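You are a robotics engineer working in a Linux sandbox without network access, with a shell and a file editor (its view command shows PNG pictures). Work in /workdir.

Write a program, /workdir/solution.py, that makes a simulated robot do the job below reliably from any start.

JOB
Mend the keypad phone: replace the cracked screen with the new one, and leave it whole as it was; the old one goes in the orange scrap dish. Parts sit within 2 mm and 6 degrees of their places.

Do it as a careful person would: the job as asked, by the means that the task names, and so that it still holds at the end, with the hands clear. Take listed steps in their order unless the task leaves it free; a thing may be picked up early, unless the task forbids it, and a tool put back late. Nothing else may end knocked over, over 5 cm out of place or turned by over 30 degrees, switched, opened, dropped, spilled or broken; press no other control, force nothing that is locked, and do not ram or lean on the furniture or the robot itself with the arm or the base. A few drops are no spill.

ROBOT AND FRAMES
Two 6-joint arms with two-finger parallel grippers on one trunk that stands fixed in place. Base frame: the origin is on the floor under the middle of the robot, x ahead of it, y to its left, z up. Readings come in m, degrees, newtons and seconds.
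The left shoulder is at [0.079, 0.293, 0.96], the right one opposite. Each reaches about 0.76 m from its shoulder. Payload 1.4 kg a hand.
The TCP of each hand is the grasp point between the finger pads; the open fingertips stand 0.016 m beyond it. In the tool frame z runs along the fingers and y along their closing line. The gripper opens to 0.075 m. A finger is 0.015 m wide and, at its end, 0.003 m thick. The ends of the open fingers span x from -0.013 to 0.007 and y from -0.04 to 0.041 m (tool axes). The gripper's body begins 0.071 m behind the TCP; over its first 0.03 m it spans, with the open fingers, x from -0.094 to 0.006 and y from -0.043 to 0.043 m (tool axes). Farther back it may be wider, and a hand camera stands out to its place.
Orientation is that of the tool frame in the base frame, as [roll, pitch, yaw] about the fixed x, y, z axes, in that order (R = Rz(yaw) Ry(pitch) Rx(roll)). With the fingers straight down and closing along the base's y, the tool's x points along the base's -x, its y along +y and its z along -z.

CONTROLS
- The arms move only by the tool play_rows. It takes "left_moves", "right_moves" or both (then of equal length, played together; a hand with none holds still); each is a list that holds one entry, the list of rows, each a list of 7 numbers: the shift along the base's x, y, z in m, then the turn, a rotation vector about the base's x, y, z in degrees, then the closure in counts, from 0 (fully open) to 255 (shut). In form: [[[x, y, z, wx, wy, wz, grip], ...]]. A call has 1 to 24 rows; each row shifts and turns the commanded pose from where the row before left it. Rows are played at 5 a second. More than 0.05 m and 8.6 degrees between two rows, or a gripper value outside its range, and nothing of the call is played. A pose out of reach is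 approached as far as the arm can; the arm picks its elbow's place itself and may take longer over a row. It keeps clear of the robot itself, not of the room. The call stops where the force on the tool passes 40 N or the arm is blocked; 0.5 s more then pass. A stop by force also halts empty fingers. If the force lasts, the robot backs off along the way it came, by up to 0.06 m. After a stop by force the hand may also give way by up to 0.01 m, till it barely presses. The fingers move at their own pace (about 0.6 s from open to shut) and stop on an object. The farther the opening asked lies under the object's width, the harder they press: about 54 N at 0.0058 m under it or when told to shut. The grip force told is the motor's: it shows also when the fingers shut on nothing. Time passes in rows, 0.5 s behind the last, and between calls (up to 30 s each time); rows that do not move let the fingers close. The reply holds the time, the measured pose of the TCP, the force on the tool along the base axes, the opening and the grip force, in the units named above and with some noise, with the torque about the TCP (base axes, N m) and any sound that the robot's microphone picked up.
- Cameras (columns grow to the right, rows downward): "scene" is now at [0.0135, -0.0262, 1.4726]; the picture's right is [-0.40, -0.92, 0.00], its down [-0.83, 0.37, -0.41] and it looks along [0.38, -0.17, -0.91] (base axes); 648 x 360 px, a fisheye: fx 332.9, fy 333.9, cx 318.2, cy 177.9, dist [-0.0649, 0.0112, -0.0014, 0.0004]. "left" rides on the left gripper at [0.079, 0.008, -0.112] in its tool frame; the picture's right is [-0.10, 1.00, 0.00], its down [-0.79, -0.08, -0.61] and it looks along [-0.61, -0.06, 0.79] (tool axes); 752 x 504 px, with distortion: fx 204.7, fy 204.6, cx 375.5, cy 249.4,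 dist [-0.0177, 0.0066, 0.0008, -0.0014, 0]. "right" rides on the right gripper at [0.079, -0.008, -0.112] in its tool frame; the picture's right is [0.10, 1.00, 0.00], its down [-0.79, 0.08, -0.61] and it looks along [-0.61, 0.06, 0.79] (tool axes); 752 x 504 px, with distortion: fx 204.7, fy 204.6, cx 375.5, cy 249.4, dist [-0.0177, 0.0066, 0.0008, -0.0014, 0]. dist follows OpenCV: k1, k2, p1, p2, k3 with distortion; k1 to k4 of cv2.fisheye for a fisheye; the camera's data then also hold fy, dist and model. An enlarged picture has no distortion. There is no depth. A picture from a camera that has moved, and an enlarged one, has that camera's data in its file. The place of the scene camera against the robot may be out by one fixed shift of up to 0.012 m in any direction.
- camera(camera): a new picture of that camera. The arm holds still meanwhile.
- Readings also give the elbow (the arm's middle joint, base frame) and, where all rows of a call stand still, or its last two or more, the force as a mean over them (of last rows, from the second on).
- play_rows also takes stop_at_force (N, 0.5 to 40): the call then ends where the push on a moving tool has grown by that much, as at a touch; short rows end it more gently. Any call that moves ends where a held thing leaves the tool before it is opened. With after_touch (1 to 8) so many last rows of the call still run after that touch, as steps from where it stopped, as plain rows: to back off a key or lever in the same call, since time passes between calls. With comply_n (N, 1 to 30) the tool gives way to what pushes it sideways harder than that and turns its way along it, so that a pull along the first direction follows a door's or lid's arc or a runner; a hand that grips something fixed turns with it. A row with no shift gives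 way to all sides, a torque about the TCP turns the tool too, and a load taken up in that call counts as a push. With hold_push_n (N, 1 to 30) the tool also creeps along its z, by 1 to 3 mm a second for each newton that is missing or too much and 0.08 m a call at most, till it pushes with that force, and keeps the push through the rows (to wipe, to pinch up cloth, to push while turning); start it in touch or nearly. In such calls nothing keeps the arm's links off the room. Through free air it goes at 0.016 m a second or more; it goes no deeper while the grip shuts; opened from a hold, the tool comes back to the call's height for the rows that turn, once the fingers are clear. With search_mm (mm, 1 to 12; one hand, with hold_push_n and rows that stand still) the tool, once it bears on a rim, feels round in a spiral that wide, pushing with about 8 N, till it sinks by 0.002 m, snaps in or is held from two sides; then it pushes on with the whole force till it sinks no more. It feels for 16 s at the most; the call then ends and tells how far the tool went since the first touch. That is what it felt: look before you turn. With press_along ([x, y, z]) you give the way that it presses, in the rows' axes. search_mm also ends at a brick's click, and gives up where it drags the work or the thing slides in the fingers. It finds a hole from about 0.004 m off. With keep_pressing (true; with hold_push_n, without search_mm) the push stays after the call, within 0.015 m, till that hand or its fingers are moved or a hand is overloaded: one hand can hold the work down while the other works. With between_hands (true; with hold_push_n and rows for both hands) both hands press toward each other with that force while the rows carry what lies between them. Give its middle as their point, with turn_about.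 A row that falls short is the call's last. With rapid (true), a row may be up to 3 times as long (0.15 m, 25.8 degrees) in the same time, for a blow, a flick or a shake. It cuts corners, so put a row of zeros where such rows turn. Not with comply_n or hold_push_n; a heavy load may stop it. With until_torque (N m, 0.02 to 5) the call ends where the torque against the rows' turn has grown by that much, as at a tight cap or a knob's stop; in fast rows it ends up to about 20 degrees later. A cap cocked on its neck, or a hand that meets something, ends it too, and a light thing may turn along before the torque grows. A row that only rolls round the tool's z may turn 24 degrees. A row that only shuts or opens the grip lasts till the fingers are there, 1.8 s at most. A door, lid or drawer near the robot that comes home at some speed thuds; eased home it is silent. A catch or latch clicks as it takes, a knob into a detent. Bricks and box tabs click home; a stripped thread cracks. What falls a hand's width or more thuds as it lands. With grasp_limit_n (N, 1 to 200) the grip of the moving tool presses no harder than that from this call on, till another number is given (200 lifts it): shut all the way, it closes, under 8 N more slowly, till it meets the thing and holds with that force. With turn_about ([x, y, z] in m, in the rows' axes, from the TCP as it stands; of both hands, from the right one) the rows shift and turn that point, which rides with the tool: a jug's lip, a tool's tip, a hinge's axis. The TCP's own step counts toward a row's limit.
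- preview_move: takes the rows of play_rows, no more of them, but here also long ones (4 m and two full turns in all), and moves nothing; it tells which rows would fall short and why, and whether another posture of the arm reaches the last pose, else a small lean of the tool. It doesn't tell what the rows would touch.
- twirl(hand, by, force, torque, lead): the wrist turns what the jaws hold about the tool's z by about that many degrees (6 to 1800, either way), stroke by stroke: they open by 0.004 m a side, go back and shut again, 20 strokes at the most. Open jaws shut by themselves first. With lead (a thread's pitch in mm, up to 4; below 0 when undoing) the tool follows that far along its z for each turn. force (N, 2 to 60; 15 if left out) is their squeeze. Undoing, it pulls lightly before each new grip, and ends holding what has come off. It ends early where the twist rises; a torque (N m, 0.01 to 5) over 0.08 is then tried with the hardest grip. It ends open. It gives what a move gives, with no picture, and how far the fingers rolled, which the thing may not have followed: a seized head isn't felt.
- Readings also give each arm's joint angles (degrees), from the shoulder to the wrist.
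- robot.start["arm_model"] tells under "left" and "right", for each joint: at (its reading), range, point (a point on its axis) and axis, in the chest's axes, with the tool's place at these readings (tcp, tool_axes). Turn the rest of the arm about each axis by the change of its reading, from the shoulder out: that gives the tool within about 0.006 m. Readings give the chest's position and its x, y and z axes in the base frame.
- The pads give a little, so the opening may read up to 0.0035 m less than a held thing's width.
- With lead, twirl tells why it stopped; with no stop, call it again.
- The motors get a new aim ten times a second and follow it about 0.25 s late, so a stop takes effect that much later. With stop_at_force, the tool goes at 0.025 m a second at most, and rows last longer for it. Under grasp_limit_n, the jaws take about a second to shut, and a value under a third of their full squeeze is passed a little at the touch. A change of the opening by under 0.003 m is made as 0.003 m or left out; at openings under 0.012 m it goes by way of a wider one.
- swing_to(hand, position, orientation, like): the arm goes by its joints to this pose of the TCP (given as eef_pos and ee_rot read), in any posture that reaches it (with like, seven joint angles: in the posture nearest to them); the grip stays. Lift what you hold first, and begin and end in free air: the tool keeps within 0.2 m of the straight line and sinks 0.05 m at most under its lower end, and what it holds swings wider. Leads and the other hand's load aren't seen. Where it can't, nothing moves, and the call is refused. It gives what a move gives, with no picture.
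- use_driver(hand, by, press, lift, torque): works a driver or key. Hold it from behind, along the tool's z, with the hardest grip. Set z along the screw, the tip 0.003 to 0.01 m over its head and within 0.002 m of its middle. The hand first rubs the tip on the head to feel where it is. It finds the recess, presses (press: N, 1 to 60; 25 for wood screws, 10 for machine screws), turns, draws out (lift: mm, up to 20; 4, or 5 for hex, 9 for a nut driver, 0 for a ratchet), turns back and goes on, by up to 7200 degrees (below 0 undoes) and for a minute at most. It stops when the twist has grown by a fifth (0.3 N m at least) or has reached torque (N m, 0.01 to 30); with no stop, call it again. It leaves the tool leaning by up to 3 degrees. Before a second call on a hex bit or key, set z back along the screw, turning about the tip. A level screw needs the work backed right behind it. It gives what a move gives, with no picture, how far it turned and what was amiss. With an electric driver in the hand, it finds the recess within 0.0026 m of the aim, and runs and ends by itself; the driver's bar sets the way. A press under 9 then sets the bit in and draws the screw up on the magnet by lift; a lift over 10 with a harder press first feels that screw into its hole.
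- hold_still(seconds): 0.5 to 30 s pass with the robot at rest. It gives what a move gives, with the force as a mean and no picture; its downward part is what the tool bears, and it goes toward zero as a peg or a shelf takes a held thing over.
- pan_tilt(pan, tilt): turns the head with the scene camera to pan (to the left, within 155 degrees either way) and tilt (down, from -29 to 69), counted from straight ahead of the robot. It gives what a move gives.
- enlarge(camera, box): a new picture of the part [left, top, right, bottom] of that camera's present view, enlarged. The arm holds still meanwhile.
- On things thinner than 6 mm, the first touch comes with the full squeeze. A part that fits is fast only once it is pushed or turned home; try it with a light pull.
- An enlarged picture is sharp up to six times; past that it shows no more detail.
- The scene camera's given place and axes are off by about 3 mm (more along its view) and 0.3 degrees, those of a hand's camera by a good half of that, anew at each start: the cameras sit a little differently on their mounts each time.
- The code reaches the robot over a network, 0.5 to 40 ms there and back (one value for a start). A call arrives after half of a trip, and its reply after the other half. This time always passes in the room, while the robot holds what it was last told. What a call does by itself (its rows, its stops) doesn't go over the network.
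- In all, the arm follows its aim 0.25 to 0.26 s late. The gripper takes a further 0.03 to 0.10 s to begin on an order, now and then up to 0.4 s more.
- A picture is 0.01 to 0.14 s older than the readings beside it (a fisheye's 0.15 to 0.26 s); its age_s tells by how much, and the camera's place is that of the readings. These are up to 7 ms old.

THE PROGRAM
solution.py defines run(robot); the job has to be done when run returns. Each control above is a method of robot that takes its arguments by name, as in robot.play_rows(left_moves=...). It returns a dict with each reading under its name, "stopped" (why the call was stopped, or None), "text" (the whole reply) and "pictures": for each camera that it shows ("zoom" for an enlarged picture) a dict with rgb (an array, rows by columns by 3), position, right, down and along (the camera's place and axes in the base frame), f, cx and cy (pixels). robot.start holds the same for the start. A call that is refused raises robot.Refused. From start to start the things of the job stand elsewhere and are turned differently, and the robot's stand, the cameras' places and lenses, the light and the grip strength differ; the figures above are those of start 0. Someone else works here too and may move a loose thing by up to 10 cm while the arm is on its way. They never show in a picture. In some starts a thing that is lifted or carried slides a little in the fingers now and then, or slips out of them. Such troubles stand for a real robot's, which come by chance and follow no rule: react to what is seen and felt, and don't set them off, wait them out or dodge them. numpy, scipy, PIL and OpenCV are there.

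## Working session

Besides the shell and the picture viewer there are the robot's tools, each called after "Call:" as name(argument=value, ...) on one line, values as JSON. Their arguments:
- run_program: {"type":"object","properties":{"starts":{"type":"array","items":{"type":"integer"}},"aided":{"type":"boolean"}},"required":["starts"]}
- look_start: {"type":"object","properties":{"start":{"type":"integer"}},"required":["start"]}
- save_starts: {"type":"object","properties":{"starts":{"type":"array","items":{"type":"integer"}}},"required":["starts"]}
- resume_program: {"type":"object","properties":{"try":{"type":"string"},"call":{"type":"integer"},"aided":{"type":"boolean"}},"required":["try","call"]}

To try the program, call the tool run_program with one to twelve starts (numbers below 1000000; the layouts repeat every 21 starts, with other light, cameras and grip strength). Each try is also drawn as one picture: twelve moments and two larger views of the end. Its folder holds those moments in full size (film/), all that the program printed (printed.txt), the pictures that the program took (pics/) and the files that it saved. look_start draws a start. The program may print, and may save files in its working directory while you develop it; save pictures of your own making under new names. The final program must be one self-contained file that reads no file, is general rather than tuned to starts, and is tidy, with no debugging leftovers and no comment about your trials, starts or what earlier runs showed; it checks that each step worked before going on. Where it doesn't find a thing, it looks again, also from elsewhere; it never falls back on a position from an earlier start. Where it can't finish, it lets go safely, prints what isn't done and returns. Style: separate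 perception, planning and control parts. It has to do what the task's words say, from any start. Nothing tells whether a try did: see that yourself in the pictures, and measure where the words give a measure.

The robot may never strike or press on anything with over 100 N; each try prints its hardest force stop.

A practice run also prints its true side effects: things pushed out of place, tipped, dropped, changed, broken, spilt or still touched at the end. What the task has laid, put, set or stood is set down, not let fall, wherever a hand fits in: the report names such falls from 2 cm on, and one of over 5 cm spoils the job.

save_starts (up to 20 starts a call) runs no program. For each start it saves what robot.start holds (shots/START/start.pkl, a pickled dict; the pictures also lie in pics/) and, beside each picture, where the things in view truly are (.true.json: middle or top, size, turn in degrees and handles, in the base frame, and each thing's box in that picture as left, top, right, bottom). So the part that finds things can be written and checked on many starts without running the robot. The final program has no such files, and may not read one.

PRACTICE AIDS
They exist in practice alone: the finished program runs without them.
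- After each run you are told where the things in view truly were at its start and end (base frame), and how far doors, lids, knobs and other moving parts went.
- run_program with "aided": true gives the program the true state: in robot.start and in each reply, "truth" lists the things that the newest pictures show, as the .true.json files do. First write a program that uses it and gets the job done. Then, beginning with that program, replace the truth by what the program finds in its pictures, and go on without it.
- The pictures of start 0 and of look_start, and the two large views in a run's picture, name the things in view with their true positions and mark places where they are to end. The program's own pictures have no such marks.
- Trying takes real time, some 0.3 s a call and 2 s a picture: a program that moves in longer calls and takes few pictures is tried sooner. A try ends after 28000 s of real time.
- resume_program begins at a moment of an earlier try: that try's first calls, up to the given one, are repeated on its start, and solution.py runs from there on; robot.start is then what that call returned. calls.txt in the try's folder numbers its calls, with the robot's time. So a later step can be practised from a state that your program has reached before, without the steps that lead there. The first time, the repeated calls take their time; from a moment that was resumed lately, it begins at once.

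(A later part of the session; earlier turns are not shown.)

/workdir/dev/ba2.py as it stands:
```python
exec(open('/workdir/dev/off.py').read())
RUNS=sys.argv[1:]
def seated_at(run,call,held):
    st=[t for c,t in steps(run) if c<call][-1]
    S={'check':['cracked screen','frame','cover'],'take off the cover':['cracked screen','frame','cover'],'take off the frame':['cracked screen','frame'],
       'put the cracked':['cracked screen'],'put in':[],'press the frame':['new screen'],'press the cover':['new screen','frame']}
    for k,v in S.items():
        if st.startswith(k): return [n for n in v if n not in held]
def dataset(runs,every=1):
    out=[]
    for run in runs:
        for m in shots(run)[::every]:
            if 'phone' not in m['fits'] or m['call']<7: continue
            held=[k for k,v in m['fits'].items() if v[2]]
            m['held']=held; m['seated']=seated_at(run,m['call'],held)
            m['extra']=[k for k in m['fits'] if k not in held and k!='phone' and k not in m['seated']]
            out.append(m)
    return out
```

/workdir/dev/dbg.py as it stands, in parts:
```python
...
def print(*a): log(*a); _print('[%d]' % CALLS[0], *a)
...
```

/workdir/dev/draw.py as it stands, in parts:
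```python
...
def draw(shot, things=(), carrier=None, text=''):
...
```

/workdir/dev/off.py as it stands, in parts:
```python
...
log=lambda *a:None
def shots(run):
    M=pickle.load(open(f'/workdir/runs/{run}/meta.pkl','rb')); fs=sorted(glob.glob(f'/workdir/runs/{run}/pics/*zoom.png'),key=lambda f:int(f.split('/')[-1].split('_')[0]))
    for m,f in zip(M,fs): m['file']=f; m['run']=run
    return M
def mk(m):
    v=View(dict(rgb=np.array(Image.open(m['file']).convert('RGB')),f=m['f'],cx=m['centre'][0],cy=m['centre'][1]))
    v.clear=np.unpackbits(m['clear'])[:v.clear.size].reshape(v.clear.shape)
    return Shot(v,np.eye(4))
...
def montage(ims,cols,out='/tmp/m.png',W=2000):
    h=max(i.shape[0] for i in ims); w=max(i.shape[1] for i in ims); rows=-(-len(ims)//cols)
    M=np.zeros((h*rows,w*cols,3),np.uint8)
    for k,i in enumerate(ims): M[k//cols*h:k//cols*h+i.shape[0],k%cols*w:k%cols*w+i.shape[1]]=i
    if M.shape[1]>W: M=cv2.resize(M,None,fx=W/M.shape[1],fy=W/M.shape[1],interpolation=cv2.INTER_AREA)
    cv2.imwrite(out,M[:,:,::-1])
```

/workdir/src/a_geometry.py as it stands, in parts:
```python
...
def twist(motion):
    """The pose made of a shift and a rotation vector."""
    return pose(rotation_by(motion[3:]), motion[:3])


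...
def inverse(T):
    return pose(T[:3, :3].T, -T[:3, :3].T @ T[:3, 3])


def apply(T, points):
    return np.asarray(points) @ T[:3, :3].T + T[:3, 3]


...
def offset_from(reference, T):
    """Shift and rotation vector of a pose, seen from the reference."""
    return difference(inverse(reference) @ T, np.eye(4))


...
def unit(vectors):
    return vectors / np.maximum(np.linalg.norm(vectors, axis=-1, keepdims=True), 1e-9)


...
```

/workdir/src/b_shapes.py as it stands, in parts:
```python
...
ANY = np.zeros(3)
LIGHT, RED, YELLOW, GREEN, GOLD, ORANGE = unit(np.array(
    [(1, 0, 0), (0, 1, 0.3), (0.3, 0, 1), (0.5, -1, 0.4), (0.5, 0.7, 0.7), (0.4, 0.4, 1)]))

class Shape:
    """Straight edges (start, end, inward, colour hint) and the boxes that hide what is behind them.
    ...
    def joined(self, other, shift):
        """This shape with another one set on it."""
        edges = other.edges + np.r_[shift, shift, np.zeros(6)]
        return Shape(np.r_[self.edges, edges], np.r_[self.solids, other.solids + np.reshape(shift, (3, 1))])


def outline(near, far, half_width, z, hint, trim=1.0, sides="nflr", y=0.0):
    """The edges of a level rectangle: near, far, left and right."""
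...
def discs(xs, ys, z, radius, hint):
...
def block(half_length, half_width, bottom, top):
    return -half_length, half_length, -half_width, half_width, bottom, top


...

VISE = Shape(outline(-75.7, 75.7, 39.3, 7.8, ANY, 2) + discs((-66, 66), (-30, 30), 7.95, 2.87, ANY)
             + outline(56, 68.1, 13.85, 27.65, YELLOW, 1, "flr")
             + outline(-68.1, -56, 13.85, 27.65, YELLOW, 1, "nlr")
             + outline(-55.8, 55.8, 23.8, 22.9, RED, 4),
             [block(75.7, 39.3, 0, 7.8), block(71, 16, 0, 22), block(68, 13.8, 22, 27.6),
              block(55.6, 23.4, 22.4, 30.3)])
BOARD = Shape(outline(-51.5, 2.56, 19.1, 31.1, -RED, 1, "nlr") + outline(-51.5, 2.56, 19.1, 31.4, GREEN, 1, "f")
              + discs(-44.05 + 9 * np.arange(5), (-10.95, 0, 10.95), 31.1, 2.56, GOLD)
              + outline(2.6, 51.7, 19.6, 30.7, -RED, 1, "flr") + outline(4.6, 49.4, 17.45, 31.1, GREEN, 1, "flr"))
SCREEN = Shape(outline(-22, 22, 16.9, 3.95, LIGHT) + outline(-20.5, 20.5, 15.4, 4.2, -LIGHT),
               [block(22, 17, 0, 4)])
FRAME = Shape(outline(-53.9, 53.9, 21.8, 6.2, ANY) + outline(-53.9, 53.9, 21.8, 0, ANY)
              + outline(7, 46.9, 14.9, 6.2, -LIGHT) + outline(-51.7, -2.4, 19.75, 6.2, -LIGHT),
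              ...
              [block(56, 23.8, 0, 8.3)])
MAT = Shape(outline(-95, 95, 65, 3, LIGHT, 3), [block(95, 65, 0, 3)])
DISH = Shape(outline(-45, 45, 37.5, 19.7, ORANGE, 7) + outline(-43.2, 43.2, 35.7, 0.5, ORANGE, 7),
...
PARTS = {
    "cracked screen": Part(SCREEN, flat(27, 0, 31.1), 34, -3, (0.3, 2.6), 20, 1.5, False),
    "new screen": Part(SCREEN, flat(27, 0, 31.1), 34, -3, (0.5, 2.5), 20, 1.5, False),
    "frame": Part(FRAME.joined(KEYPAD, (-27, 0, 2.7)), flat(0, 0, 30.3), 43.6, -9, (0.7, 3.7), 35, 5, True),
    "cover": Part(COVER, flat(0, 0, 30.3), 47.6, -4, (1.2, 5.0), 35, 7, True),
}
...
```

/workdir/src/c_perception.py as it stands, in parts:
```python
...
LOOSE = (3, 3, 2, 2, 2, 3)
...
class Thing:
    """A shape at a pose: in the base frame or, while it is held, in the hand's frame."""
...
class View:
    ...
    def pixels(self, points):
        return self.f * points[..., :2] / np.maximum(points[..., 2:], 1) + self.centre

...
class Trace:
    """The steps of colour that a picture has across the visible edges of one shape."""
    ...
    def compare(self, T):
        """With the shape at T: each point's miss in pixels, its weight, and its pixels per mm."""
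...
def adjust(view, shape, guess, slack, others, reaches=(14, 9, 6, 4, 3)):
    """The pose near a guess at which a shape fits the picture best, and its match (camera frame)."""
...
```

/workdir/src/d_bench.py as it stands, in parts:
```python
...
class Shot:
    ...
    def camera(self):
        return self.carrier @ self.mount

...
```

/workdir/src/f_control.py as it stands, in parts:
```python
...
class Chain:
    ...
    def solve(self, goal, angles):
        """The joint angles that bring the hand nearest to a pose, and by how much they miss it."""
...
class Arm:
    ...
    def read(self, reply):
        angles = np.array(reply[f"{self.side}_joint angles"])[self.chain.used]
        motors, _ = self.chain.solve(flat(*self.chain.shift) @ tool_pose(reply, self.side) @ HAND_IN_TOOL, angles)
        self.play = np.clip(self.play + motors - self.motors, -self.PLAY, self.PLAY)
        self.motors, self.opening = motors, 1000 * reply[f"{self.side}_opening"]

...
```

```bash
cd /workdir; cat > /tmp/a.py <<'E'
exec(open('/workdir/dev/ba2.py').read())
import collections
D=dataset(['034_start%d'%i for i in range(4)])
D=[m for i,m in enumerate(D) if not (m['held'] and m['held'][0] in('frame','cover') and i%4) and not(m['held']==['new screen'] and i%2)]
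def L(a,b,inw,h): return np.r_[a,b,inw,h]
def sym(es): return es+[np.array(e)*np.tile((1,-1,1),4)*np.r_[np.ones(9),1,-1,1] for e in es]
C={
 'plate n':outline(-75.7,75.7,39.3,7.8,ANY,2,'n'), 'plate lr':outline(-75.7,75.7,39.3,7.8,ANY,2,'lr'),'plate f':outline(-75.7,75.7,39.3,7.8,ANY,2,'f'),
 'dark n foot':[L((-70,6,8),(-70,15,8),(1,0,0),-LIGHT),L((-70,-6,8),(-70,-15,8),(1,0,0),-LIGHT)],
 'dark lr':outline(-70,-56,15.8,21.8,-LIGHT,1,'lr'),
 'yel n foot':outline(-68,-56,13.85,22.5,YELLOW,1,'n'),'yel f':outline(-68.1,-56.3,13.85,27.8,unit(np.array([.6,-.7,.4])),1,'f'),
 'yel lr':outline(-68.1,-56,13.85,27.65,YELLOW,1,'lr'),
 'red n':outline(-55.8,55.8,23.8,22.9,RED,4,'n'),'red lr':outline(-55.8,55.8,23.8,22.9,RED,4,'lr'),
 'slot n':[L((-66.3,y-1.7,9),(-66.3,y+1.7,9),(1,0,0),-LIGHT) for y in (-30,30)],'slot f':[L((-65.7,y-1.7,9),(-65.7,y+1.7,9),(-1,0,0),-LIGHT) for y in (-30,30)],
 'far yel f':outline(56,68.1,13.85,27.65,YELLOW,1,'f'),'far yel lr':outline(56,68.1,13.85,27.65,YELLOW,1,'lr'),
 'screws':discs((-66, 66), (-30, 30), 7.95, 2.87, ANY),
}
C={k:np.array(v,float) for k,v in C.items()}
SOL=[block(75.7, 39.3, 0, 7.8), block(70, 16, 0, 22), block(68, 13.8, 22, 27.6),block(55.6, 23.4, 22.4, 30.3),(-76,-70,-4,4,11,19)]
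for m in D: m['sh']=mk(m); m['T']=m['fits']['phone'][0]
names=list(C); tot={k:np.zeros(2) for k in C}
for it in range(5):
    V=Shape(np.concatenate(list(C.values())),SOL)
    H=np.zeros((2*len(C),)*2); g=np.zeros(2*len(C)); res=collections.defaultdict(list)
    for m in D:
        sh=m['sh']; oth=[(PARTS[k].shape,m['fits'][k][0]) for k in m['held']+m['extra']]
        top=None
        if not set(m['held']+m['extra'])&{'frame','cover'}:
            top=m['seated'][-1] if m['seated'] and m['seated'][-1] in('frame','cover') else 'board'
        ex=None if top is None else (BOARD,(0,0,0)) if top=='board' else (PARTS[top].shape,PARTS[top].seat[:3,3])
        S=V.joined(*ex) if ex else V
        if top=='board': oth+=[(SCREEN,m['T']@PARTS[k].seat) for k in m['seated']]
        T,match=adjust(sh.view,S,m['T'],(8,8,8,4,4,4),oth); m['T']=T; m['match']=match
        if match<.7: continue
        rows=[];ys=[];ws=[]
        parts=[(k,Shape(e,S.solids)) for k,e in C.items()]+([(None,Shape(S.edges[len(V.edges):],S.solids))] if ex else [])
        for k,s in parts:
            tr=Trace(sh.view,s,T,oth,4)
            if not len(tr.points): continue
            miss,w,sl=tr.compare(T); sl=sl@T[:3,:3]
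            J=np.zeros((len(w),6+2*len(C))); J[:,:3]=sl; J[:,3:6]=np.radians(np.cross(tr.points,sl))
            if k:
                j=6+2*names.index(k); J[:,j]=np.linalg.norm(sl[:,:2],axis=1); J[:,j+1]=sl[:,2]
                if (w>0).any(): res[k].append((np.median((miss/np.linalg.norm(sl,axis=1))[w>0]),np.mean((abs(miss)<1.3)&(w>0))))
            rows.append(J); ys.append(miss); ws.append(w/np.sqrt(max(len(w)/6,1)))
        J,y,w=np.concatenate(rows),np.concatenate(ys),np.concatenate(ws)
        A=(J.T*w)@J; b=(J.T*w)@y; P=np.linalg.inv(A[:6,:6]+1e-3*np.eye(6))
        H+=A[6:,6:]-A[6:,:6]@P@A[:6,6:]; g+=b[6:]-A[6:,:6]@P@b[:6]
    t0=np.concatenate([tot[k] for k in names])
    d=np.linalg.solve(H+30*np.eye(len(g)),g-30*t0).reshape(-1,2)*1.0
    for k,(a,z) in zip(names,d):
        e=C[k]; sft=e[:,6:9]*a+(0,0,z); e[:,:3]+=sft; e[:,3:6]+=sft; tot[k]+=(a,z)
    print(it,np.mean([m['match'] for m in D]),abs(d).max())
for k in names:
    r=np.array(res[k]) if res[k] else np.zeros((1,2)); print(f'{k:12s} n={len(r):3d} in,z',tot[k],C[k][0,:3],f'med {np.median(r[:,0]):.2f} sd {r[:,0].std():.2f} hit {r[:,1].mean():.2f}')
E
time python3 /tmp/a.py
```

```text
0 0.9171861652479802 0.7048023947705689
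1 0.9336506640810593 0.3061587885535571
2 0.9361968507614482 0.36186390085045356
3 0.9345700352475469 0.3512557555035734
4 0.9364470390754297 0.19147910301590337
plate n      n= 92 in,z [ 0.3 -0.7] [-75.4 -37.3   7.1] med 0.00 sd 0.01 hit 0.97
plate lr     n=121 in,z [-0.5  -1.08] [-73.7   39.8    6.72] med -0.00 sd 0.03 hit 0.95
plate f      n= 83 in,z [0.17 0.1 ] [ 75.53 -37.3    7.9 ] med 0.14 sd 0.29 hit 0.91
dark n foot  n= 95 in,z [0.18 0.83] [-69.82   6.     8.83] med -0.00 sd 0.02 hit 1.00
dark lr      n= 97 in,z [0.02 0.21] [-69.    15.78  22.01] med 0.00 sd 0.03 hit 1.00
yel n foot   n= 97 in,z [0.03 0.33] [-67.97 -12.85  22.83] med -0.00 sd 0.03 hit 1.00
yel f        n= 97 in,z [0.12 0.22] [-56.42 -12.85  28.02] med 0.00 sd 0.03 hit 1.00
yel lr       n= 97 in,z [-0.14 -0.14] [-67.1   13.99  27.51] med 0.00 sd 0.03 hit 1.00
red n        n= 97 in,z [-0.02  0.27] [-55.82 -19.8   23.17] med 0.00 sd 0.04 hit 0.95
red lr       n= 92 in,z [-0.71  1.03] [-51.8   24.51  23.93] med -0.00 sd 0.19 hit 0.69
slot n       n= 97 in,z [0.11 0.01] [-66.19 -31.7    9.01] med 0.00 sd 0.03 hit 1.00
slot f       n= 97 in,z [-0.14 -0.01] [-65.56 -31.7    8.99] med 0.00 sd 0.03 hit 1.00
far yel f    n= 22 in,z [0.   0.19] [ 68.1  -12.85  27.84] med -0.00 sd 0.15 hit 0.95
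far yel lr   n= 19 in,z [-0.08  0.06] [57.   13.93 27.71] med -0.00 sd 0.13 hit 0.98
screws       n=118 in,z [-0.24  0.42] [-62.89 -30.3    8.37] med -0.06 sd 0.11 hit 0.74
real	0m20.224s
user	0m20.132s
sys	0m0.472s
```

```bash
cd /workdir; python3 - <<'E'
s=open('src/b_shapes.py').read()
a=s.index("VISE = Shape("); b=s.index("BOARD = Shape(")
s=s[:a]+'''VISE = Shape(outline(-75.5, 75.5, 39.7, 7, ANY, 2) + discs((-66, 66), (-30, 30), 8.4, 3.1, ANY)
             + [edge for y in (-30, 30) for edge in outline(-66.2, -65.55, 2.7, 9, -LIGHT, 1, "nf", y)]
             + [edge for y in (-10.5, 10.5) for edge in outline(-69.8, 0, 5.5, 8.8, -LIGHT, 1, "n", y)]
             + outline(-70, -56, 15.8, 22, -LIGHT, 1, "lr")
             + outline(-68, 0, 13.9, 22.8, YELLOW, 1, "n") + outline(-68, -56, 14, 27.5, YELLOW, 1, "lr")
             + outline(-68, -56.4, 13.9, 28, LIME, 1, "f") + outline(56, 68.1, 13.9, 27.75, YELLOW, 1, "flr")
             + outline(-55.8, 0, 23.8, 23.2, RED, 4, "n"),
             [block(75.7, 39.6, 0, 7.2), block(70, 16, 0, 22), block(68, 13.8, 22, 27.6),
              block(55.6, 23.4, 22.4, 30.3), (-76, -70, -4, 4, 11, 19)])
'''+s[b:]
s=s.replace("""LIGHT, RED, YELLOW, GREEN, GOLD, ORANGE = unit(np.array(
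    [(1, 0, 0), (0, 1, 0.3), (0.3, 0, 1), (0.5, -1, 0.4),""","""LIGHT, RED, YELLOW, LIME, GREEN, GOLD, ORANGE = unit(np.array(
    [(1, 0, 0), (0, 1, 0.3), (0.3, 0, 1), (0.6, -0.7, 0.4), (0.5, -1, 0.4),""")
open('src/b_shapes.py','w').write(s)
E
cat > /tmp/a.py <<'E'
exec(open('/workdir/dev/ba2.py').read())
rng=np.random.default_rng(0)
for run in ['034_start%d'%i for i in range(4)]:
    L=open(f'/workdir/runs/{run}/log.txt').read().split('\n')
    tag={int(l.split(']')[0][1:]):l.split()[1] for l in L if l and l.split()[1] in('learnt','sink','press','home')}
    n=0
    for m in dataset([run]):
        if m['call'] not in tag or not set(m['held'])&{'frame','cover'}: continue
        n+=1
        if tag[m['call']]=='sink' and n%3: continue
        name=m['held'][0]; sh=mk(m); P=m['fits'][name][0]; outs=[]
        for k in range(4):
            T0=m['fits']['phone'][0]@twist(rng.normal(size=6)*(1,1,1,.5,.5,.5))
            T,match=adjust(sh.view,VISE,T0,(8,8,8,4,4,4),[(PARTS[name].shape,P)])
            outs.append(offset_from(T@PARTS[name].seat,P))
        print(run[-1],m['call'],tag[m['call']][:5],name,np.median(outs,0),'sd %.2f'%np.std(outs,0).max(),'m %.2f %.2f'%(match,m['fits'][name][1]))
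E
time python3 /tmp/a.py | sed 's/  */ /g'
```

```text
0 37 learn cover [-0.27 -0.05 2.56 0.1 0.51 -0.2 ] sd 1.23 m 0.98 0.89
0 61 learn frame [-0.4 -0.14 0.19 0.05 0.2 0.01] sd 0.00 m 0.99 0.74
0 232 sink frame [-0.29 -0.3 1.44 0.12 -0.56 -0.07] sd 0.00 m 0.99 0.78
0 250 press frame [-0. -0.42 1.24 -0.02 0.1 -0.1 ] sd 0.00 m 0.98 0.79
0 252 press frame [ 0.02 -0.42 1.2 -0.03 -0.26 -0.07] sd 0.52 m 0.68 0.78
0 254 press frame [-0.01 -0.47 1.03 -0.05 -0.28 -0.04] sd 0.00 m 0.98 0.80
0 256 press frame [-0.35 -0.14 0.18 -0. 0.16 0. ] sd 0.00 m 0.99 0.79
0 258 home frame [-0.3 -0.16 0.16 0.02 0.17 -0.01] sd 0.00 m 0.99 0.79
0 296 press cover [-0.7 -0.1 1.19 0.09 0.41 0. ] sd 0.00 m 0.99 0.96
0 298 press cover [-0.45 -0.18 1.12 0.17 0.49 -0.11] sd 1.15 m 0.77 0.95
0 300 press cover [-0.2 -0.28 1.04 0.17 0.49 -0.12] sd 0.48 m 0.98 0.94
0 302 press cover [-0.13 -0.25 1.02 0.1 0.42 -0.12] sd 0.00 m 0.99 0.94
0 304 press cover [-0.68 -0.08 0.22 0. 0.24 -0.12] sd 0.00 m 0.99 0.89
0 306 home cover [-0.68 -0.06 0.23 -0.14 0.4 -0.1 ] sd 0.01 m 0.97 0.89
1 30 learn cover [-0.63 -0.02 0.14 -0.09 0.36 -0.1 ] sd 0.00 m 0.94 0.89
1 55 learn frame [-0.12 0.01 -0.23 -0.35 0.33 0. ] sd 0.00 m 0.98 0.97
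1 152 sink frame [ 0.06 0.12 1.29 -0.13 1.29 0.09] sd 0.00 m 0.94 0.93
1 174 sink frame [ 0.07 0.05 1.43 -0.39 1.92 0.12] sd 0.00 m 0.95 0.96
1 194 sink frame [-0.15 0.2 1.33 -1.09 1.64 0.1 ] sd 0.00 m 0.97 0.97
1 215 sink frame [ 0.11 0.13 1.31 -0.93 1.68 0.22] sd 0.00 m 0.96 0.94
1 243 sink frame [-0.11 0.17 1.38 -0.21 1.74 0.14] sd 0.00 m 0.93 0.95
1 261 sink frame [ 0.12 0.2 1.1 -1.28 0.53 0.05] sd 0.00 m 0.97 0.95
1 293 sink frame [-0.13 0.86 3.09 -0.61 1.62 0.3 ] sd 0.00 m 0.94 0.90
1 303 sink frame [ 0.1 0.32 2.22 -0.86 0.63 0.3 ] sd 0.00 m 0.94 0.93
2 36 learn cover [-0.7 -0.04 0.28 -0.11 0.3 -0.15] sd 0.00 m 0.94 0.90
2 60 learn frame [-0.08 -0.05 -0.01 -0.29 -0. -0.06] sd 0.01 m 0.97 0.94
2 165 sink frame [-0.05 -0.07 0.67 -0.22 -0.14 0.01] sd 0.01 m 0.96 0.75
2 167 press frame [-0. -0.16 0.62 -0.34 -0.19 -0.17] sd 0.01 m 0.98 0.74
2 169 press frame [ 0. -0.21 0.52 -0.44 -0.14 -0.17] sd 0.00 m 0.98 0.75
2 171 press frame [ 0.01 -0.18 0.55 -0.31 -0.05 -0.11] sd 0.00 m 0.96 0.73
2 173 press frame [ 0.06 -0.29 0.41 -0.49 0.01 -0.26] sd 0.00 m 0.98 0.73
2 175 press frame [ 0.2 -0.1 -0.5 -0.64 -0.12 -0.32] sd 0.01 m 0.97 0.76
2 177 home frame [ 0.26 -0.08 -0.51 -0.65 -0.24 -0.32] sd 0.00 m 0.98 0.75
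2 212 sink cover [-0.95 0.47 2.49 0.12 0.03 0.22] sd 0.01 m 0.86 0.93
2 222 sink cover [-0.64 0.06 2.3 0.16 -0.12 0.05] sd 0.00 m 0.89 0.93
2 255 sink cover [-1.29 0.17 2.95 0.49 0.27 -0.07] sd 0.01 m 0.89 0.86
2 265 sink cover [-0.71 -0.14 2.28 0.32 0.05 0.26] sd 0.01 m 0.89 0.93
2 304 sink cover [-0.76 -0.17 2.33 0.42 0.14 0.03] sd 0.01 m 0.88 0.89
2 316 sink cover [-0.65 -0.07 2.3 0.51 0.03 0.11] sd 0.33 m 0.89 0.90
2 333 sink cover [-0.73 0.23 6.08 0.55 0.31 0.24] sd 1.36 m 0.89 0.88
2 343 sink cover [-0.28 -0.19 1.51 0.2 0.71 -0.11] sd 1.34 m 0.90 0.89
3 27 learn cover [-0.32 -0.03 0.13 -0.24 0.49 -0.1 ] sd 0.00 m 0.96 0.98
3 61 learn frame [-0.06 -0.09 -0.21 -0.34 0.11 -0.06] sd 0.01 m 0.96 0.99
3 157 sink frame [-0.22 -0.15 1.2 -0.16 0.39 0.02] sd 0.00 m 0.96 0.97
3 167 sink frame [ 0.34 -0.15 0.98 -0.3 0.14 -0.05] sd 0.00 m 0.97 0.91
3 183 sink frame [ 0.21 -0.23 0.97 -0.22 0.12 -0.05] sd 0.00 m 0.96 0.93
3 185 press frame [ 0.2 -0.21 0.91 -0.28 -0.12 -0.03] sd 0.01 m 0.97 0.94
3 187 press frame [ 0.1 -0.18 0.92 -0.25 -0.16 -0.02] sd 0.00 m 0.96 0.93
3 189 press frame [ 0.05 -0.19 0.69 -0.36 -0.57 -0.03] sd 0.01 m 0.96 0.93
3 191 press frame [-0.19 -0.1 0.01 -0.17 -0.14 -0.02] sd 0.00 m 0.96 0.94
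3 193 home frame [-0.07 -0.1 -0.21 -0.09 0.04 -0.02] sd 0.01 m 0.96 0.94
3 227 sink cover [-0.92 -0. 3.82 -0.54 -1.23 -0.13] sd 0.00 m 0.97 0.88
3 242 sink cover [-0.49 -0.08 1.62 -0.63 -0.98 -0.02] sd 0.01 m 0.96 0.87
3 256 sink cover [-0.49 -0.16 1.42 0.07 1.35 -0.14] sd 0.01 m 0.97 0.87
3 281 sink cover [-0.48 -0.19 1.27 -0.07 0.63 -0.17] sd 0.00 m 0.97 0.86
3 310 sink cover [-0.4 -0.14 1.21 -0.29 0.76 -0.05] sd 0.00 m 0.97 0.87
3 323 sink cover [-0.52 0.05 1.3 -0.01 1.07 -0.12] sd 0.00 m 0.97 0.87
3 355 sink cover [-1.98 -0.24 4.96 0.2 -1.06 -0.17] sd 0.01 m 0.97 0.86
3 383 sink cover [ 0.06 0.19 1.21 -0.31 0.8 0.09] sd 0.00 m 0.97 0.89
real	0m5.181s
user	0m5.365s
sys	0m0.119s
```

```bash
cd /workdir; cat > /tmp/a.py <<'E'
exec(open('/workdir/dev/ba2.py').read())
ims=[]
for run,call in (('034_start0',37),('034_start2',222),('034_start3',355)):
    m=[m for m in shots(run) if m['call']==call][0]
    T=m['fits']['cover'][0]; sh=mk(m); print(inverse(T)[:3,3])
    c=sh.view.pixels(apply(T,(-20,0,8))).astype(int)
    im=np.array(Image.open(m['file']).convert('RGB'))
    ims.append(cv2.resize(im[173:503,c[0]-133:c[0]+133],None,fx=2.5,fy=2.5,interpolation=cv2.INTER_CUBIC))
montage(ims,3)
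E
python3 /tmp/a.py
```

```text
[-127.62    6.47   87.53]
[-132.73    7.64   77.26]
[-97.3    8.86 119.49]
```

View /tmp/m.png

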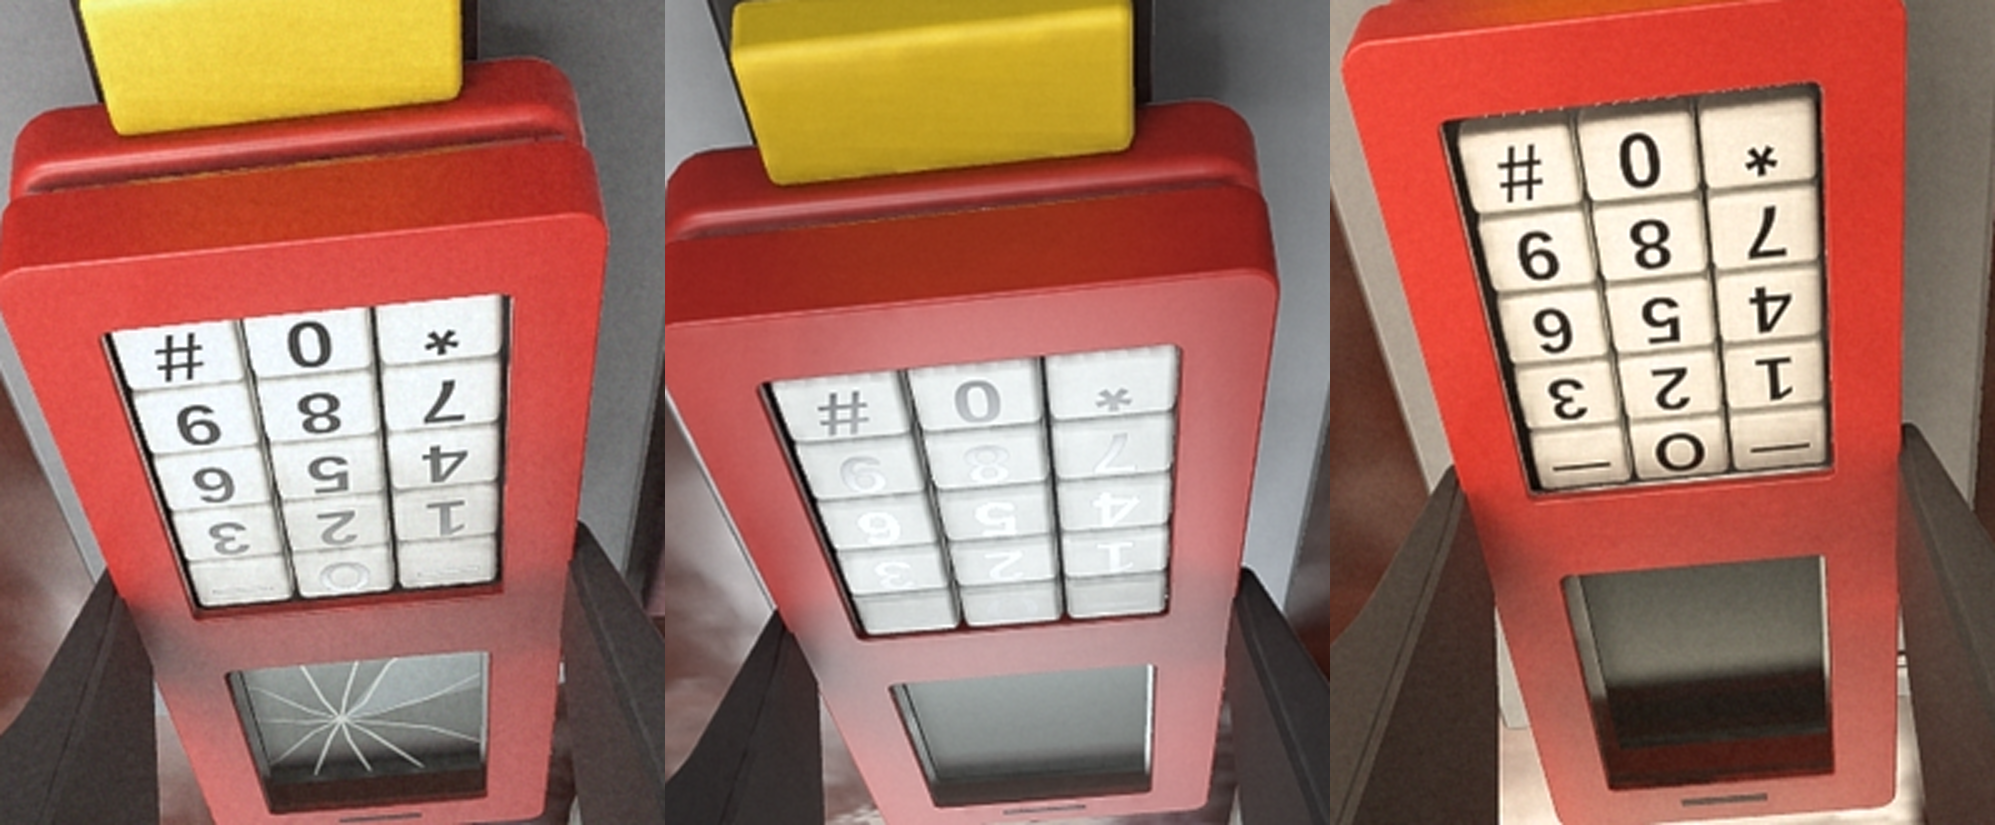

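```bash
cd /workdir; cat > /tmp/a.py <<'E'
exec(open('/workdir/dev/ba2.py').read())
ims=[];ims2=[]
for run,call in (('034_start0',232),('034_start2',177),('034_start1',152),('034_start3',157)):
    m=[m for m in shots(run) if m['call']==call][0]
    T=m['fits']['frame'][0]; sh=mk(m)
    c=sh.view.pixels(apply(T,(-20,0,8))).astype(int)
    im=draw(sh,[Thing('f',PARTS['frame'].shape,T)])
    ims.append(cv2.resize(im[143:503,c[0]-110:c[0]+110],None,fx=2.3,fy=2.3,interpolation=cv2.INTER_CUBIC))
montage(ims,4)
E
python3 /tmp/a.py
```

```text
(no output)
```

View /tmp/m.png

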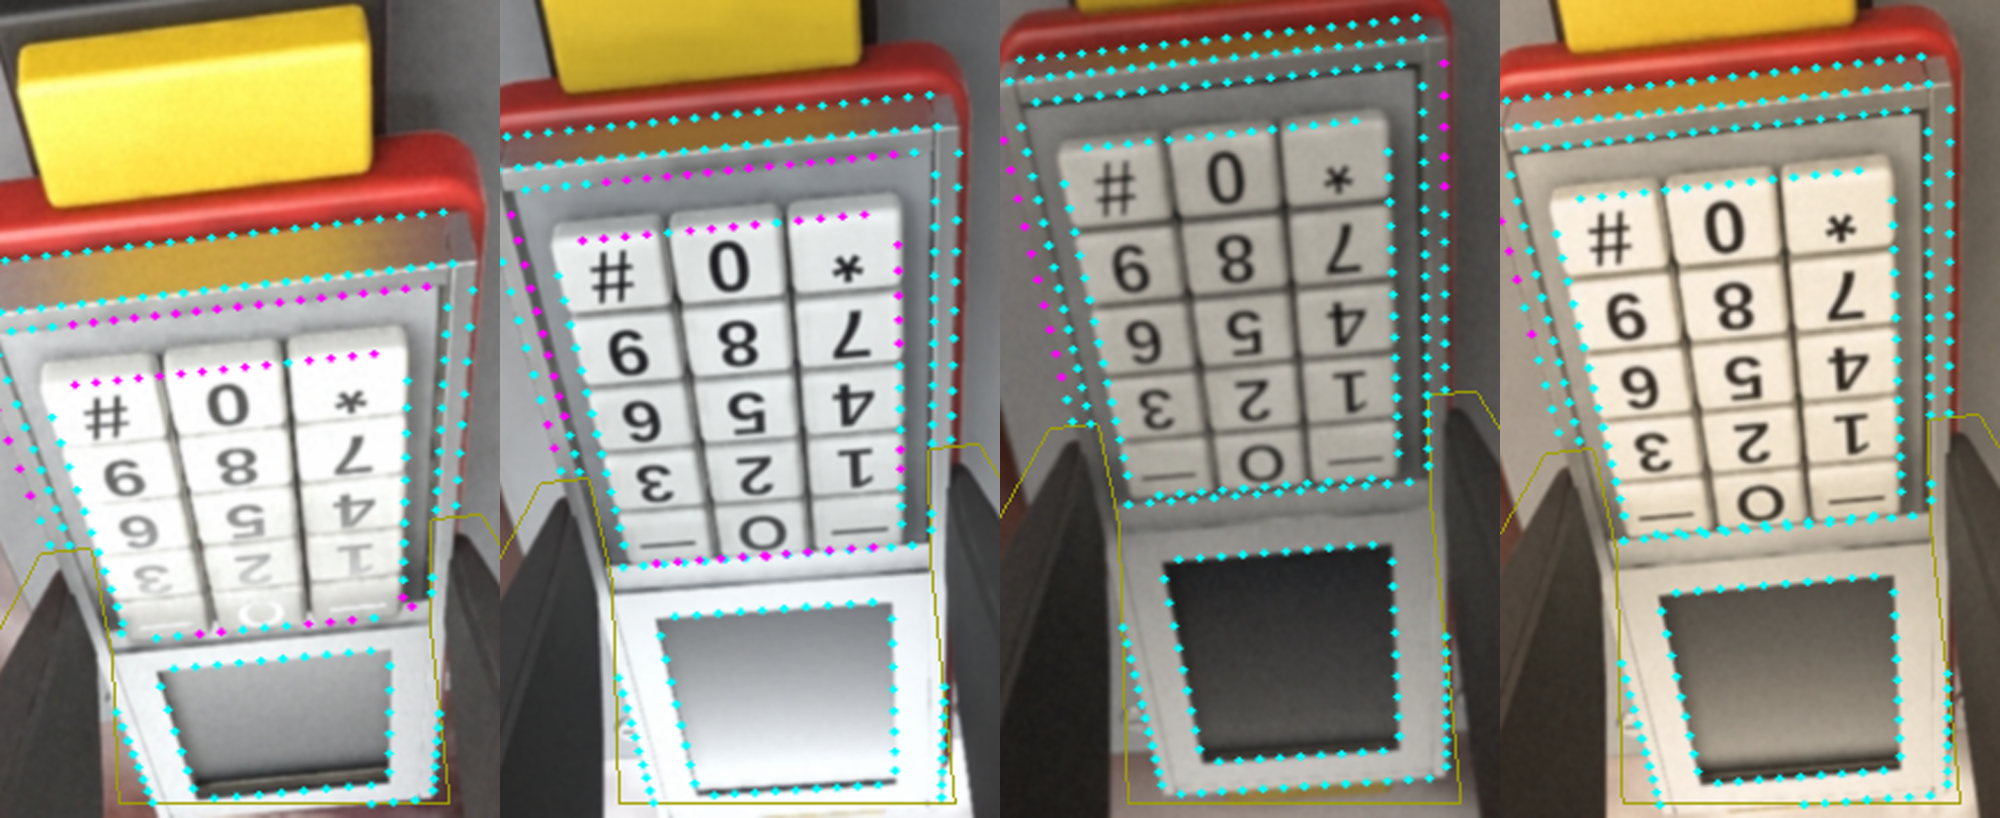

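```bash
cd /workdir; cat > dev/ba3.py <<'E'
exec(open('/workdir/dev/ba2.py').read())
import collections
def ends(near,far,hw,z,hint,trim,name): return {name+' n':outline(near,far,hw,z,hint,trim,'n'),name+' f':outline(near,far,hw,z,hint,trim,'f'),name+' lr':outline(near,far,hw,z,hint,trim,'lr')}
G={'frame':{**ends(-53.9,53.9,21.8,6.2,ANY,1,'top'),**ends(-53.9,53.9,21.8,0,ANY,1,'foot'),**ends(7,46.9,14.9,6.2,-LIGHT,1,'win'),**ends(-51.7,-2.4,19.75,6.2,-LIGHT,1,'recess'),**ends(-48,-5.9,16,9.55,LIGHT,2,'keys')},
   'cover':{**ends(-56,56,23.8,8.3,ANY,4,'top'),'win n':outline(6.4,47.4,15.45,8.3,-RED,1,'n'),'win lr':outline(6.4,47.4,15.45,8.3,-RED,1,'lr'),'win f':outline(6.4,47.4,15.45,8.3,-LIGHT,1,'f'),
            'keywin n':outline(-48.65,-4.9,16.7,8.3,-RED,1,'n'),'keywin lr':outline(-48.65,-4.9,16.7,8.3,-RED,1,'lr'),
            'ear n':outline(50.6,52.1,5.9,8.3,-RED,.3,'n'),'ear f':outline(50.6,52.1,5.9,8.3,-RED,.3,'f')}}
for name in G:
    C={k:np.array(v,float) for k,v in G[name].items()}; SOL=PARTS[name].shape.solids; names=list(C); tot={k:np.zeros(2) for k in C}; D=[]; seat=PARTS[name].seat
    for run in RUNS:
        L=open(f'/workdir/runs/{run}/log.txt').read().split('\n')
        home={int(l.split(']')[0][1:]) for l in L if l and (l.split()[1]=='home' or 'snap' in l)}
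        sat={int(l.split(']')[0][1:]) for l in L if l and l.split()[1]=='seated' and l.split()[2]==name}
        n=0
        for m in dataset([run]):
            if m['call'] in home and m['held']==[name] or not m['held'] and m['seated'][-1:]==[name] and not m['extra'] or m['call'] in sat:
                m['joint']=True; m['T']=m['fits']['phone'][0]@seat; D.append(m)
            elif m['held']==[name]:
                n+=1
                if n%5==0: m['joint']=False; m['T']=m['fits'][name][0]; D.append(m)
    for m in D: m['sh']=mk(m)
    print(name,len(D),sum(m['joint'] for m in D))
    for it in range(5):
        P0=Shape(np.concatenate(list(C.values())),SOL); H=np.zeros((2*len(C),)*2); g=np.zeros(2*len(C)); res=collections.defaultdict(list)
        for m in D:
            sh=m['sh']; S=P0.joined(VISE,-seat[:3,3]) if m['joint'] else P0
            T,match=adjust(sh.view,S,m['T'],(3,3,3,2,2,2),[],(9,6,4,3)); m['T']=T; m['match']=match
            if match<.7: continue
            rows=[];ys=[];ws=[]
            for k,s in [(k,Shape(e,S.solids)) for k,e in C.items()]+([(None,Shape(S.edges[len(P0.edges):],S.solids))] if m['joint'] else []):
                tr=Trace(sh.view,s,T,[],5)
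                if not len(tr.points): continue
                miss,w,sl=tr.compare(T); sl=sl@T[:3,:3]
                J=np.zeros((len(w),6+2*len(C))); J[:,:3]=sl; J[:,3:6]=np.radians(np.cross(tr.points,sl))
                if k:
                    j=6+2*names.index(k); J[:,j]=np.linalg.norm(sl[:,:2],axis=1); J[:,j+1]=sl[:,2]
                    res[k].append((np.median((miss/np.linalg.norm(sl,axis=1))[w>0]) if (w>0).any() else 0,np.mean((abs(miss)<1.3)&(w>0))))
                rows.append(J); ys.append(miss); ws.append(w/np.sqrt(max(len(w)/6,1)) if k else w*.6)
            J,y,w=np.concatenate(rows),np.concatenate(ys),np.concatenate(ws)
            A=(J.T*w)@J; b=(J.T*w)@y; P=np.linalg.inv(A[:6,:6]+1e-3*np.eye(6))
            H+=A[6:,6:]-A[6:,:6]@P@A[:6,6:]; g+=b[6:]-A[6:,:6]@P@b[:6]
        t0=np.concatenate([tot[k] for k in names]); d=np.linalg.solve(H+100*np.eye(len(g)),g-100*t0).reshape(-1,2)
        for k,(a,z) in zip(names,d):
            e=C[k]; sft=e[:,6:9]*a+(0,0,z); e[:,:3]+=sft; e[:,3:6]+=sft; tot[k]+=(a,z)
    print(np.mean([m['match'] for m in D]),abs(d).max())
    for k in names:
        r=np.array(res[k]) if res[k] else np.zeros((1,2)); print(f'{k:10s} n={len(r):3d} in,z',tot[k],C[k][0,:3],f'med {np.median(r[:,0]):.2f} sd {r[:,0].std():.2f} hit {r[:,1].mean():.2f}')
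E
time python3 dev/ba3.py 034_start{0,1,2,3}
```

```text
frame 36 18
0.9377493313602603 0.003969444475740703
top n      n= 36 in,z [-0.23  0.19] [-54.13 -20.8    6.39] med -0.00 sd 0.03 hit 1.00
top f      n= 33 in,z [ 0.09 -0.17] [ 53.81 -20.8    6.03] med 0.03 sd 0.10 hit 0.96
top lr     n= 36 in,z [ 0.03 -0.19] [-52.9   21.77   6.01] med 0.02 sd 0.04 hit 0.94
foot n     n= 36 in,z [-0.15  0.27] [-54.05 -20.8    0.27] med 0.00 sd 0.08 hit 0.97
foot f     n=  1 in,z [0. 0.] [ 53.9 -20.8   0. ] med 0.00 sd 0.00 hit 0.00
foot lr    n=  1 in,z [0. 0.] [-52.9  21.8   0. ] med 0.00 sd 0.00 hit 0.00
win n      n= 36 in,z [-0.04  0.03] [  6.96 -13.9    6.23] med -0.00 sd 0.02 hit 0.97
win f      n= 36 in,z [ 0.09 -0.11] [ 46.81 -13.9    6.09] med 0.01 sd 0.05 hit 1.00
win lr     n= 36 in,z [0.01 0.05] [ 8.   14.89  6.25] med -0.02 sd 0.10 hit 0.98
recess n   n= 36 in,z [-0.1  -0.23] [-51.8  -18.75   5.97] med 0.00 sd 0.31 hit 0.78
recess f   n= 36 in,z [ 0.07 -0.21] [ -2.47 -18.75   5.99] med 0.00 sd 0.26 hit 0.92
recess lr  n= 36 in,z [0.03 0.24] [-50.7   19.72   6.44] med -0.01 sd 0.06 hit 0.99
keys n     n= 36 in,z [ 0.07 -0.56] [-47.93 -14.     8.99] med -0.01 sd 0.18 hit 0.79
keys f     n= 36 in,z [ 0.08 -0.12] [ -5.98 -14.     9.43] med -0.02 sd 0.36 hit 0.82
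keys lr    n= 36 in,z [-0.01  0.05] [-46.    16.01   9.6 ] med -0.01 sd 0.04 hit 0.89
cover 40 17
0.9679539024791716 0.0013972706077423028
top n      n= 40 in,z [-0.03 -0.12] [-56.03 -19.8    8.18] med -0.00 sd 0.02 hit 1.00
top f      n= 16 in,z [ 0.09 -0.11] [ 55.91 -19.8    8.19] med 0.09 sd 0.19 hit 0.97
top lr     n= 40 in,z [-0.12  0.02] [-52.    23.92   8.32] med 0.00 sd 0.02 hit 1.00
win n      n= 40 in,z [-0.05 -0.09] [  6.35 -14.45   8.21] med 0.01 sd 0.11 hit 0.99
win lr     n= 40 in,z [ 0.07 -0.06] [ 7.4  15.38  8.24] med -0.01 sd 0.08 hit 1.00
win f      n= 33 in,z [0.05 0.  ] [ 47.35 -14.45   8.3 ] med -0.02 sd 0.07 hit 1.00
keywin n   n= 40 in,z [-0.09  0.05] [-48.74 -15.7    8.35] med -0.00 sd 0.02 hit 1.00
keywin lr  n= 40 in,z [-0.02  0.06] [-47.65  16.72   8.36] med -0.00 sd 0.04 hit 0.99
ear n      n= 31 in,z [-0.12 -0.2 ] [50.48 -5.6   8.1 ] med -0.04 sd 0.63 hit 0.97
ear f      n= 25 in,z [-0.03  0.06] [52.13 -5.6   8.36] med -0.03 sd 0.89 hit 0.96
real	0m10.288s
user	0m10.313s
sys	0m0.251s
```

```bash
cd /workdir; python3 - <<'E'
s=open('src/b_shapes.py').read()
a=s.index("FRAME = Shape("); b=s.index("MAT = Shape(")
s=s[:a]+'''FRAME = Shape(outline(-54.1, 53.9, 21.8, 6.2, ANY) + outline(-54.05, 53.9, 21.8, 0.25, ANY)
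              + outline(7, 46.9, 14.9, 6.2, -LIGHT) + outline(-51.7, -2.4, 19.75, 6.2, -LIGHT),
              [block(53.9, 21.8, 0, 6.2)])
KEYPAD = Shape(outline(-21.2, 21.1, 16, 6.75, LIGHT, 2), [block(21, 16, 2, 6.75)])
COVER = Shape(outline(-56.1, 56, 23.9, 8.3, ANY, 4) + outline(50.5, 52.1, 5.9, 8.3, -RED, 0.3, "nf")
              + outline(6.3, 47.4, 15.4, 8.3, -RED, 1, "nlr") + outline(6.3, 47.4, 15.4, 8.3, -LIGHT, 1, "f")
              + outline(-48.7, -4.9, 16.7, 8.3, -RED, 1, "nlr"),
              [block(56, 23.8, 0, 8.3)])
'''+s[b:]
open('src/b_shapes.py','w').write(s)
E
cat > /tmp/a.py <<'E'
exec(open('/workdir/dev/ba2.py').read())
rng=np.random.default_rng(0)
for run in ['034_start%d'%i for i in range(4)]:
    L=open(f'/workdir/runs/{run}/log.txt').read().split('\n')
    tag={int(l.split(']')[0][1:]):l.split()[1] for l in L if l and l.split()[1] in('learnt','sink','press','home')}
    n=0
    for m in dataset([run]):
        if m['call'] not in tag or not set(m['held'])&{'frame','cover'}: continue
        n+=1
        if tag[m['call']] in('sink','press') and n%4: continue
        name=m['held'][0]; sh=mk(m); outs=[]; ms=[]
        for k in range(8):
            P,mp=adjust(sh.view,PARTS[name].shape,m['fits'][name][0]@twist(rng.normal(size=6)*(1,.3,1,.2,1,.2)),LOOSE,[])
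            T0=m['fits']['phone'][0]@twist(rng.normal(size=6)*(1,1,1,.5,.5,.5))
            T,match=adjust(sh.view,VISE,T0,(8,8,8,4,4,4),[(PARTS[name].shape,P)])
            outs.append(offset_from(T@PARTS[name].seat,P)); ms.append((match,mp))
        md=np.median(outs,0); bad=[i for i,o in enumerate(outs) if abs(o-md).max()>.3]
        print(run[-1],m['call'],tag[m['call']][:5],name,md,'m',np.median(ms,0),'BAD' if bad else '',*[np.array(ms[i]) for i in bad])
E
time python3 /tmp/a.py | sed 's/  */ /g'
cat > solution.py <<'E'
def run(robot):
    print(robot.start["text"][-900:])
    r = robot.camera(camera="left")
    for t in r["truth"]:
        if t["name"] in ("keypad", "screen frame"): print(t)
E
```

```text
0 37 learn cover [ 0.17 -0.06 2.48 0.12 0.23 -0.19] m [0.98 0.98] BAD [0.98 0.57]
0 61 learn frame [-0.44 -0.14 0.22 -0.12 0.33 -0. ] m [0.99 0.75] BAD [0.99 0.65] [0.99 0.71] [0.99 0.62]
0 234 sink frame [-0.02 -0.46 1.51 0.07 -0.49 -0.09] m [0.99 0.82] BAD [0.63 0.82] [0.99 0.63]
0 254 press frame [-0.07 -0.46 1.11 -0.1 -0.18 -0.05] m [0.98 0.84] 
0 258 home frame [-0.42 -0.16 0.29 -0.07 0.13 -0.02] m [0.99 0.77] BAD [0.99 0.75] [0.62 0.77] [0.99 0.75] [0.99 0.75]
0 296 press cover [-0.28 -0.11 1.1 0.09 0.14 0. ] m [0.99 0.98] 
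0 304 press cover [-0.25 -0.09 0.03 -0.01 0.05 -0.1 ] m [0.99 0.98] BAD [0.68 0.98]
0 306 home cover [-0.26 -0.07 0.05 -0.17 0.21 -0.1 ] m [0.98 0.98] BAD [0.77 0.98]
1 30 learn cover [-0.24 -0.05 0. -0.15 0.23 -0.09] m [0.93 0.96] 
1 55 learn frame [-0.06 0. -0.22 -0.37 0.5 0. ] m [0.98 0.97] BAD [0.98 0.59]
1 154 sink frame [ 0.32 -0.12 1.37 -1.12 1.95 0.08] m [0.97 0.92] BAD [0.97 0.71]
1 184 sink frame [ 0.08 -0. 1.35 -1.04 1.36 0.14] m [0.94 0.92] 
1 215 sink frame [ 0.2 0.12 1.25 -0.92 1.72 0.22] m [0.96 0.89] 
1 245 sink frame [ 0.13 0.06 1.52 -0.15 1.75 0.15] m [0.93 0.91] 
1 277 sink frame [ 0.29 0.07 1.17 -0.99 1.49 0.17] m [0.96 0.91] BAD [0.96 0.75]
1 303 sink frame [ 0.2 0.31 2.11 -0.89 0.62 0.3 ] m [0.94 0.93] 
2 36 learn cover [-0.25 -0.05 0.12 -0.17 0.15 -0.12] m [0.94 0.98] BAD [0.94 0.64]
2 60 learn frame [-0.09 -0.08 0.05 -0.39 0.23 -0.08] m [0.97 0.93] BAD [0.97 0.61]
2 167 press frame [-0.74 -0.17 0.96 -0.72 -0.48 -0.15] m [0.98 0.7 ] BAD [0.97 0.66] [0.98 0.81] [0.97 0.8 ] [0.98 0.64] [0.98 0.7 ] [0.97 0.7 ] [0.98 0.81] [0.98 0.69]
2 175 press frame [ 0.22 -0.15 -0.47 -1.34 0.05 -0.32] m [0.97 0.68] BAD [0.97 0.8 ] [0.97 0.71] [0.97 0.54] [0.97 0.79] [0.97 0.64] [0.97 0.54] [0.97 0.8 ] [0.97 0.65]
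2 177 home frame [-0.65 -0.09 0.31 -1.06 -0.85 -0.31] m [0.98 0.65] BAD [0.98 0.78] [0.98 0.79] [0.98 0.63] [0.98 0.62] [0.98 0.62] [0.98 0.78] [0.98 0.66] [0.98 0.63]
2 212 sink cover [-0.46 0.48 2.38 0.15 -0.19 0.26] m [0.87 0.97] 
2 243 sink cover [ 0.34 0.18 4.99 -0.07 0.46 -0.13] m [0.92 0.97] 
2 263 sink cover [-0.16 -0.06 2.25 0.35 -0.31 0.11] m [0.9 0.97] BAD [0.56 0.97] [0.56 0.97]
2 304 sink cover [-0.28 -0.18 2.26 0.43 -0.12 0.05] m [0.88 0.97] 
2 322 sink cover [-0.21 0.13 2.39 0.71 0.13 0.09] m [0.9 0.96] BAD [0.58 0.96]
2 341 sink cover [-0.22 0.3 2.36 0.62 0.01 0.17] m [0.9 0.96] 
3 27 learn cover [-0.02 -0.06 -0.13 -0.36 0.26 -0.08] m [0.96 0.98] 
3 61 learn frame [ 0.02 -0.09 -0.21 -0.34 0.28 -0.05] m [0.96 0.99] BAD [0.96 0.68] [0.96 0.75]
3 159 sink frame [ 0.3 -0.31 1.08 0.02 0.76 -0.01] m [0.96 0.97] BAD [0.96 0.67] [0.96 0.64]
3 177 sink frame [ 0.36 -0.2 1.04 -0.17 0.29 -0.06] m [0.96 0.91] BAD [0.96 0.61] [0.96 0.62]
3 189 press frame [ 0.18 -0.19 0.63 -0.35 -0.43 -0.04] m [0.96 0.94] BAD [0.96 0.61] [0.96 0.72]
3 193 home frame [-0.53 -0.06 0.24 0.1 -0.22 -0.01] m [0.96 0.86] BAD [0.96 0.61] [0.96 0.97] [0.96 0.6 ] [0.96 0.61] [0.96 0.97] [0.96 0.97] [0.96 0.96] [0.96 0.77]
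3 229 sink cover [-0.13 0.1 1.16 -0.01 0.09 -0.13] m [0.97 0.98] 
3 250 sink cover [ 0.29 -0.31 1.05 -0.06 0.51 -0.21] m [0.97 0.98] BAD [0.96 0.74]
3 281 sink cover [-0.2 -0.2 1.12 -0.16 0.34 -0.14] m [0.97 0.98] 
3 312 sink cover [ 0.32 -0.33 1.05 -0.35 0.45 -0.02] m [0.97 0.98] 
3 334 sink cover [-0.14 -0.19 1.37 -0.1 -1.33 -0.39] m [0.97 0.98] 
3 383 sink cover [ 0.35 0.18 1.07 -0.38 0.5 0.12] m [0.97 0.98] BAD [0.96 0.74]
real	0m8.863s
user	0m8.985s
sys	0m0.124s
```

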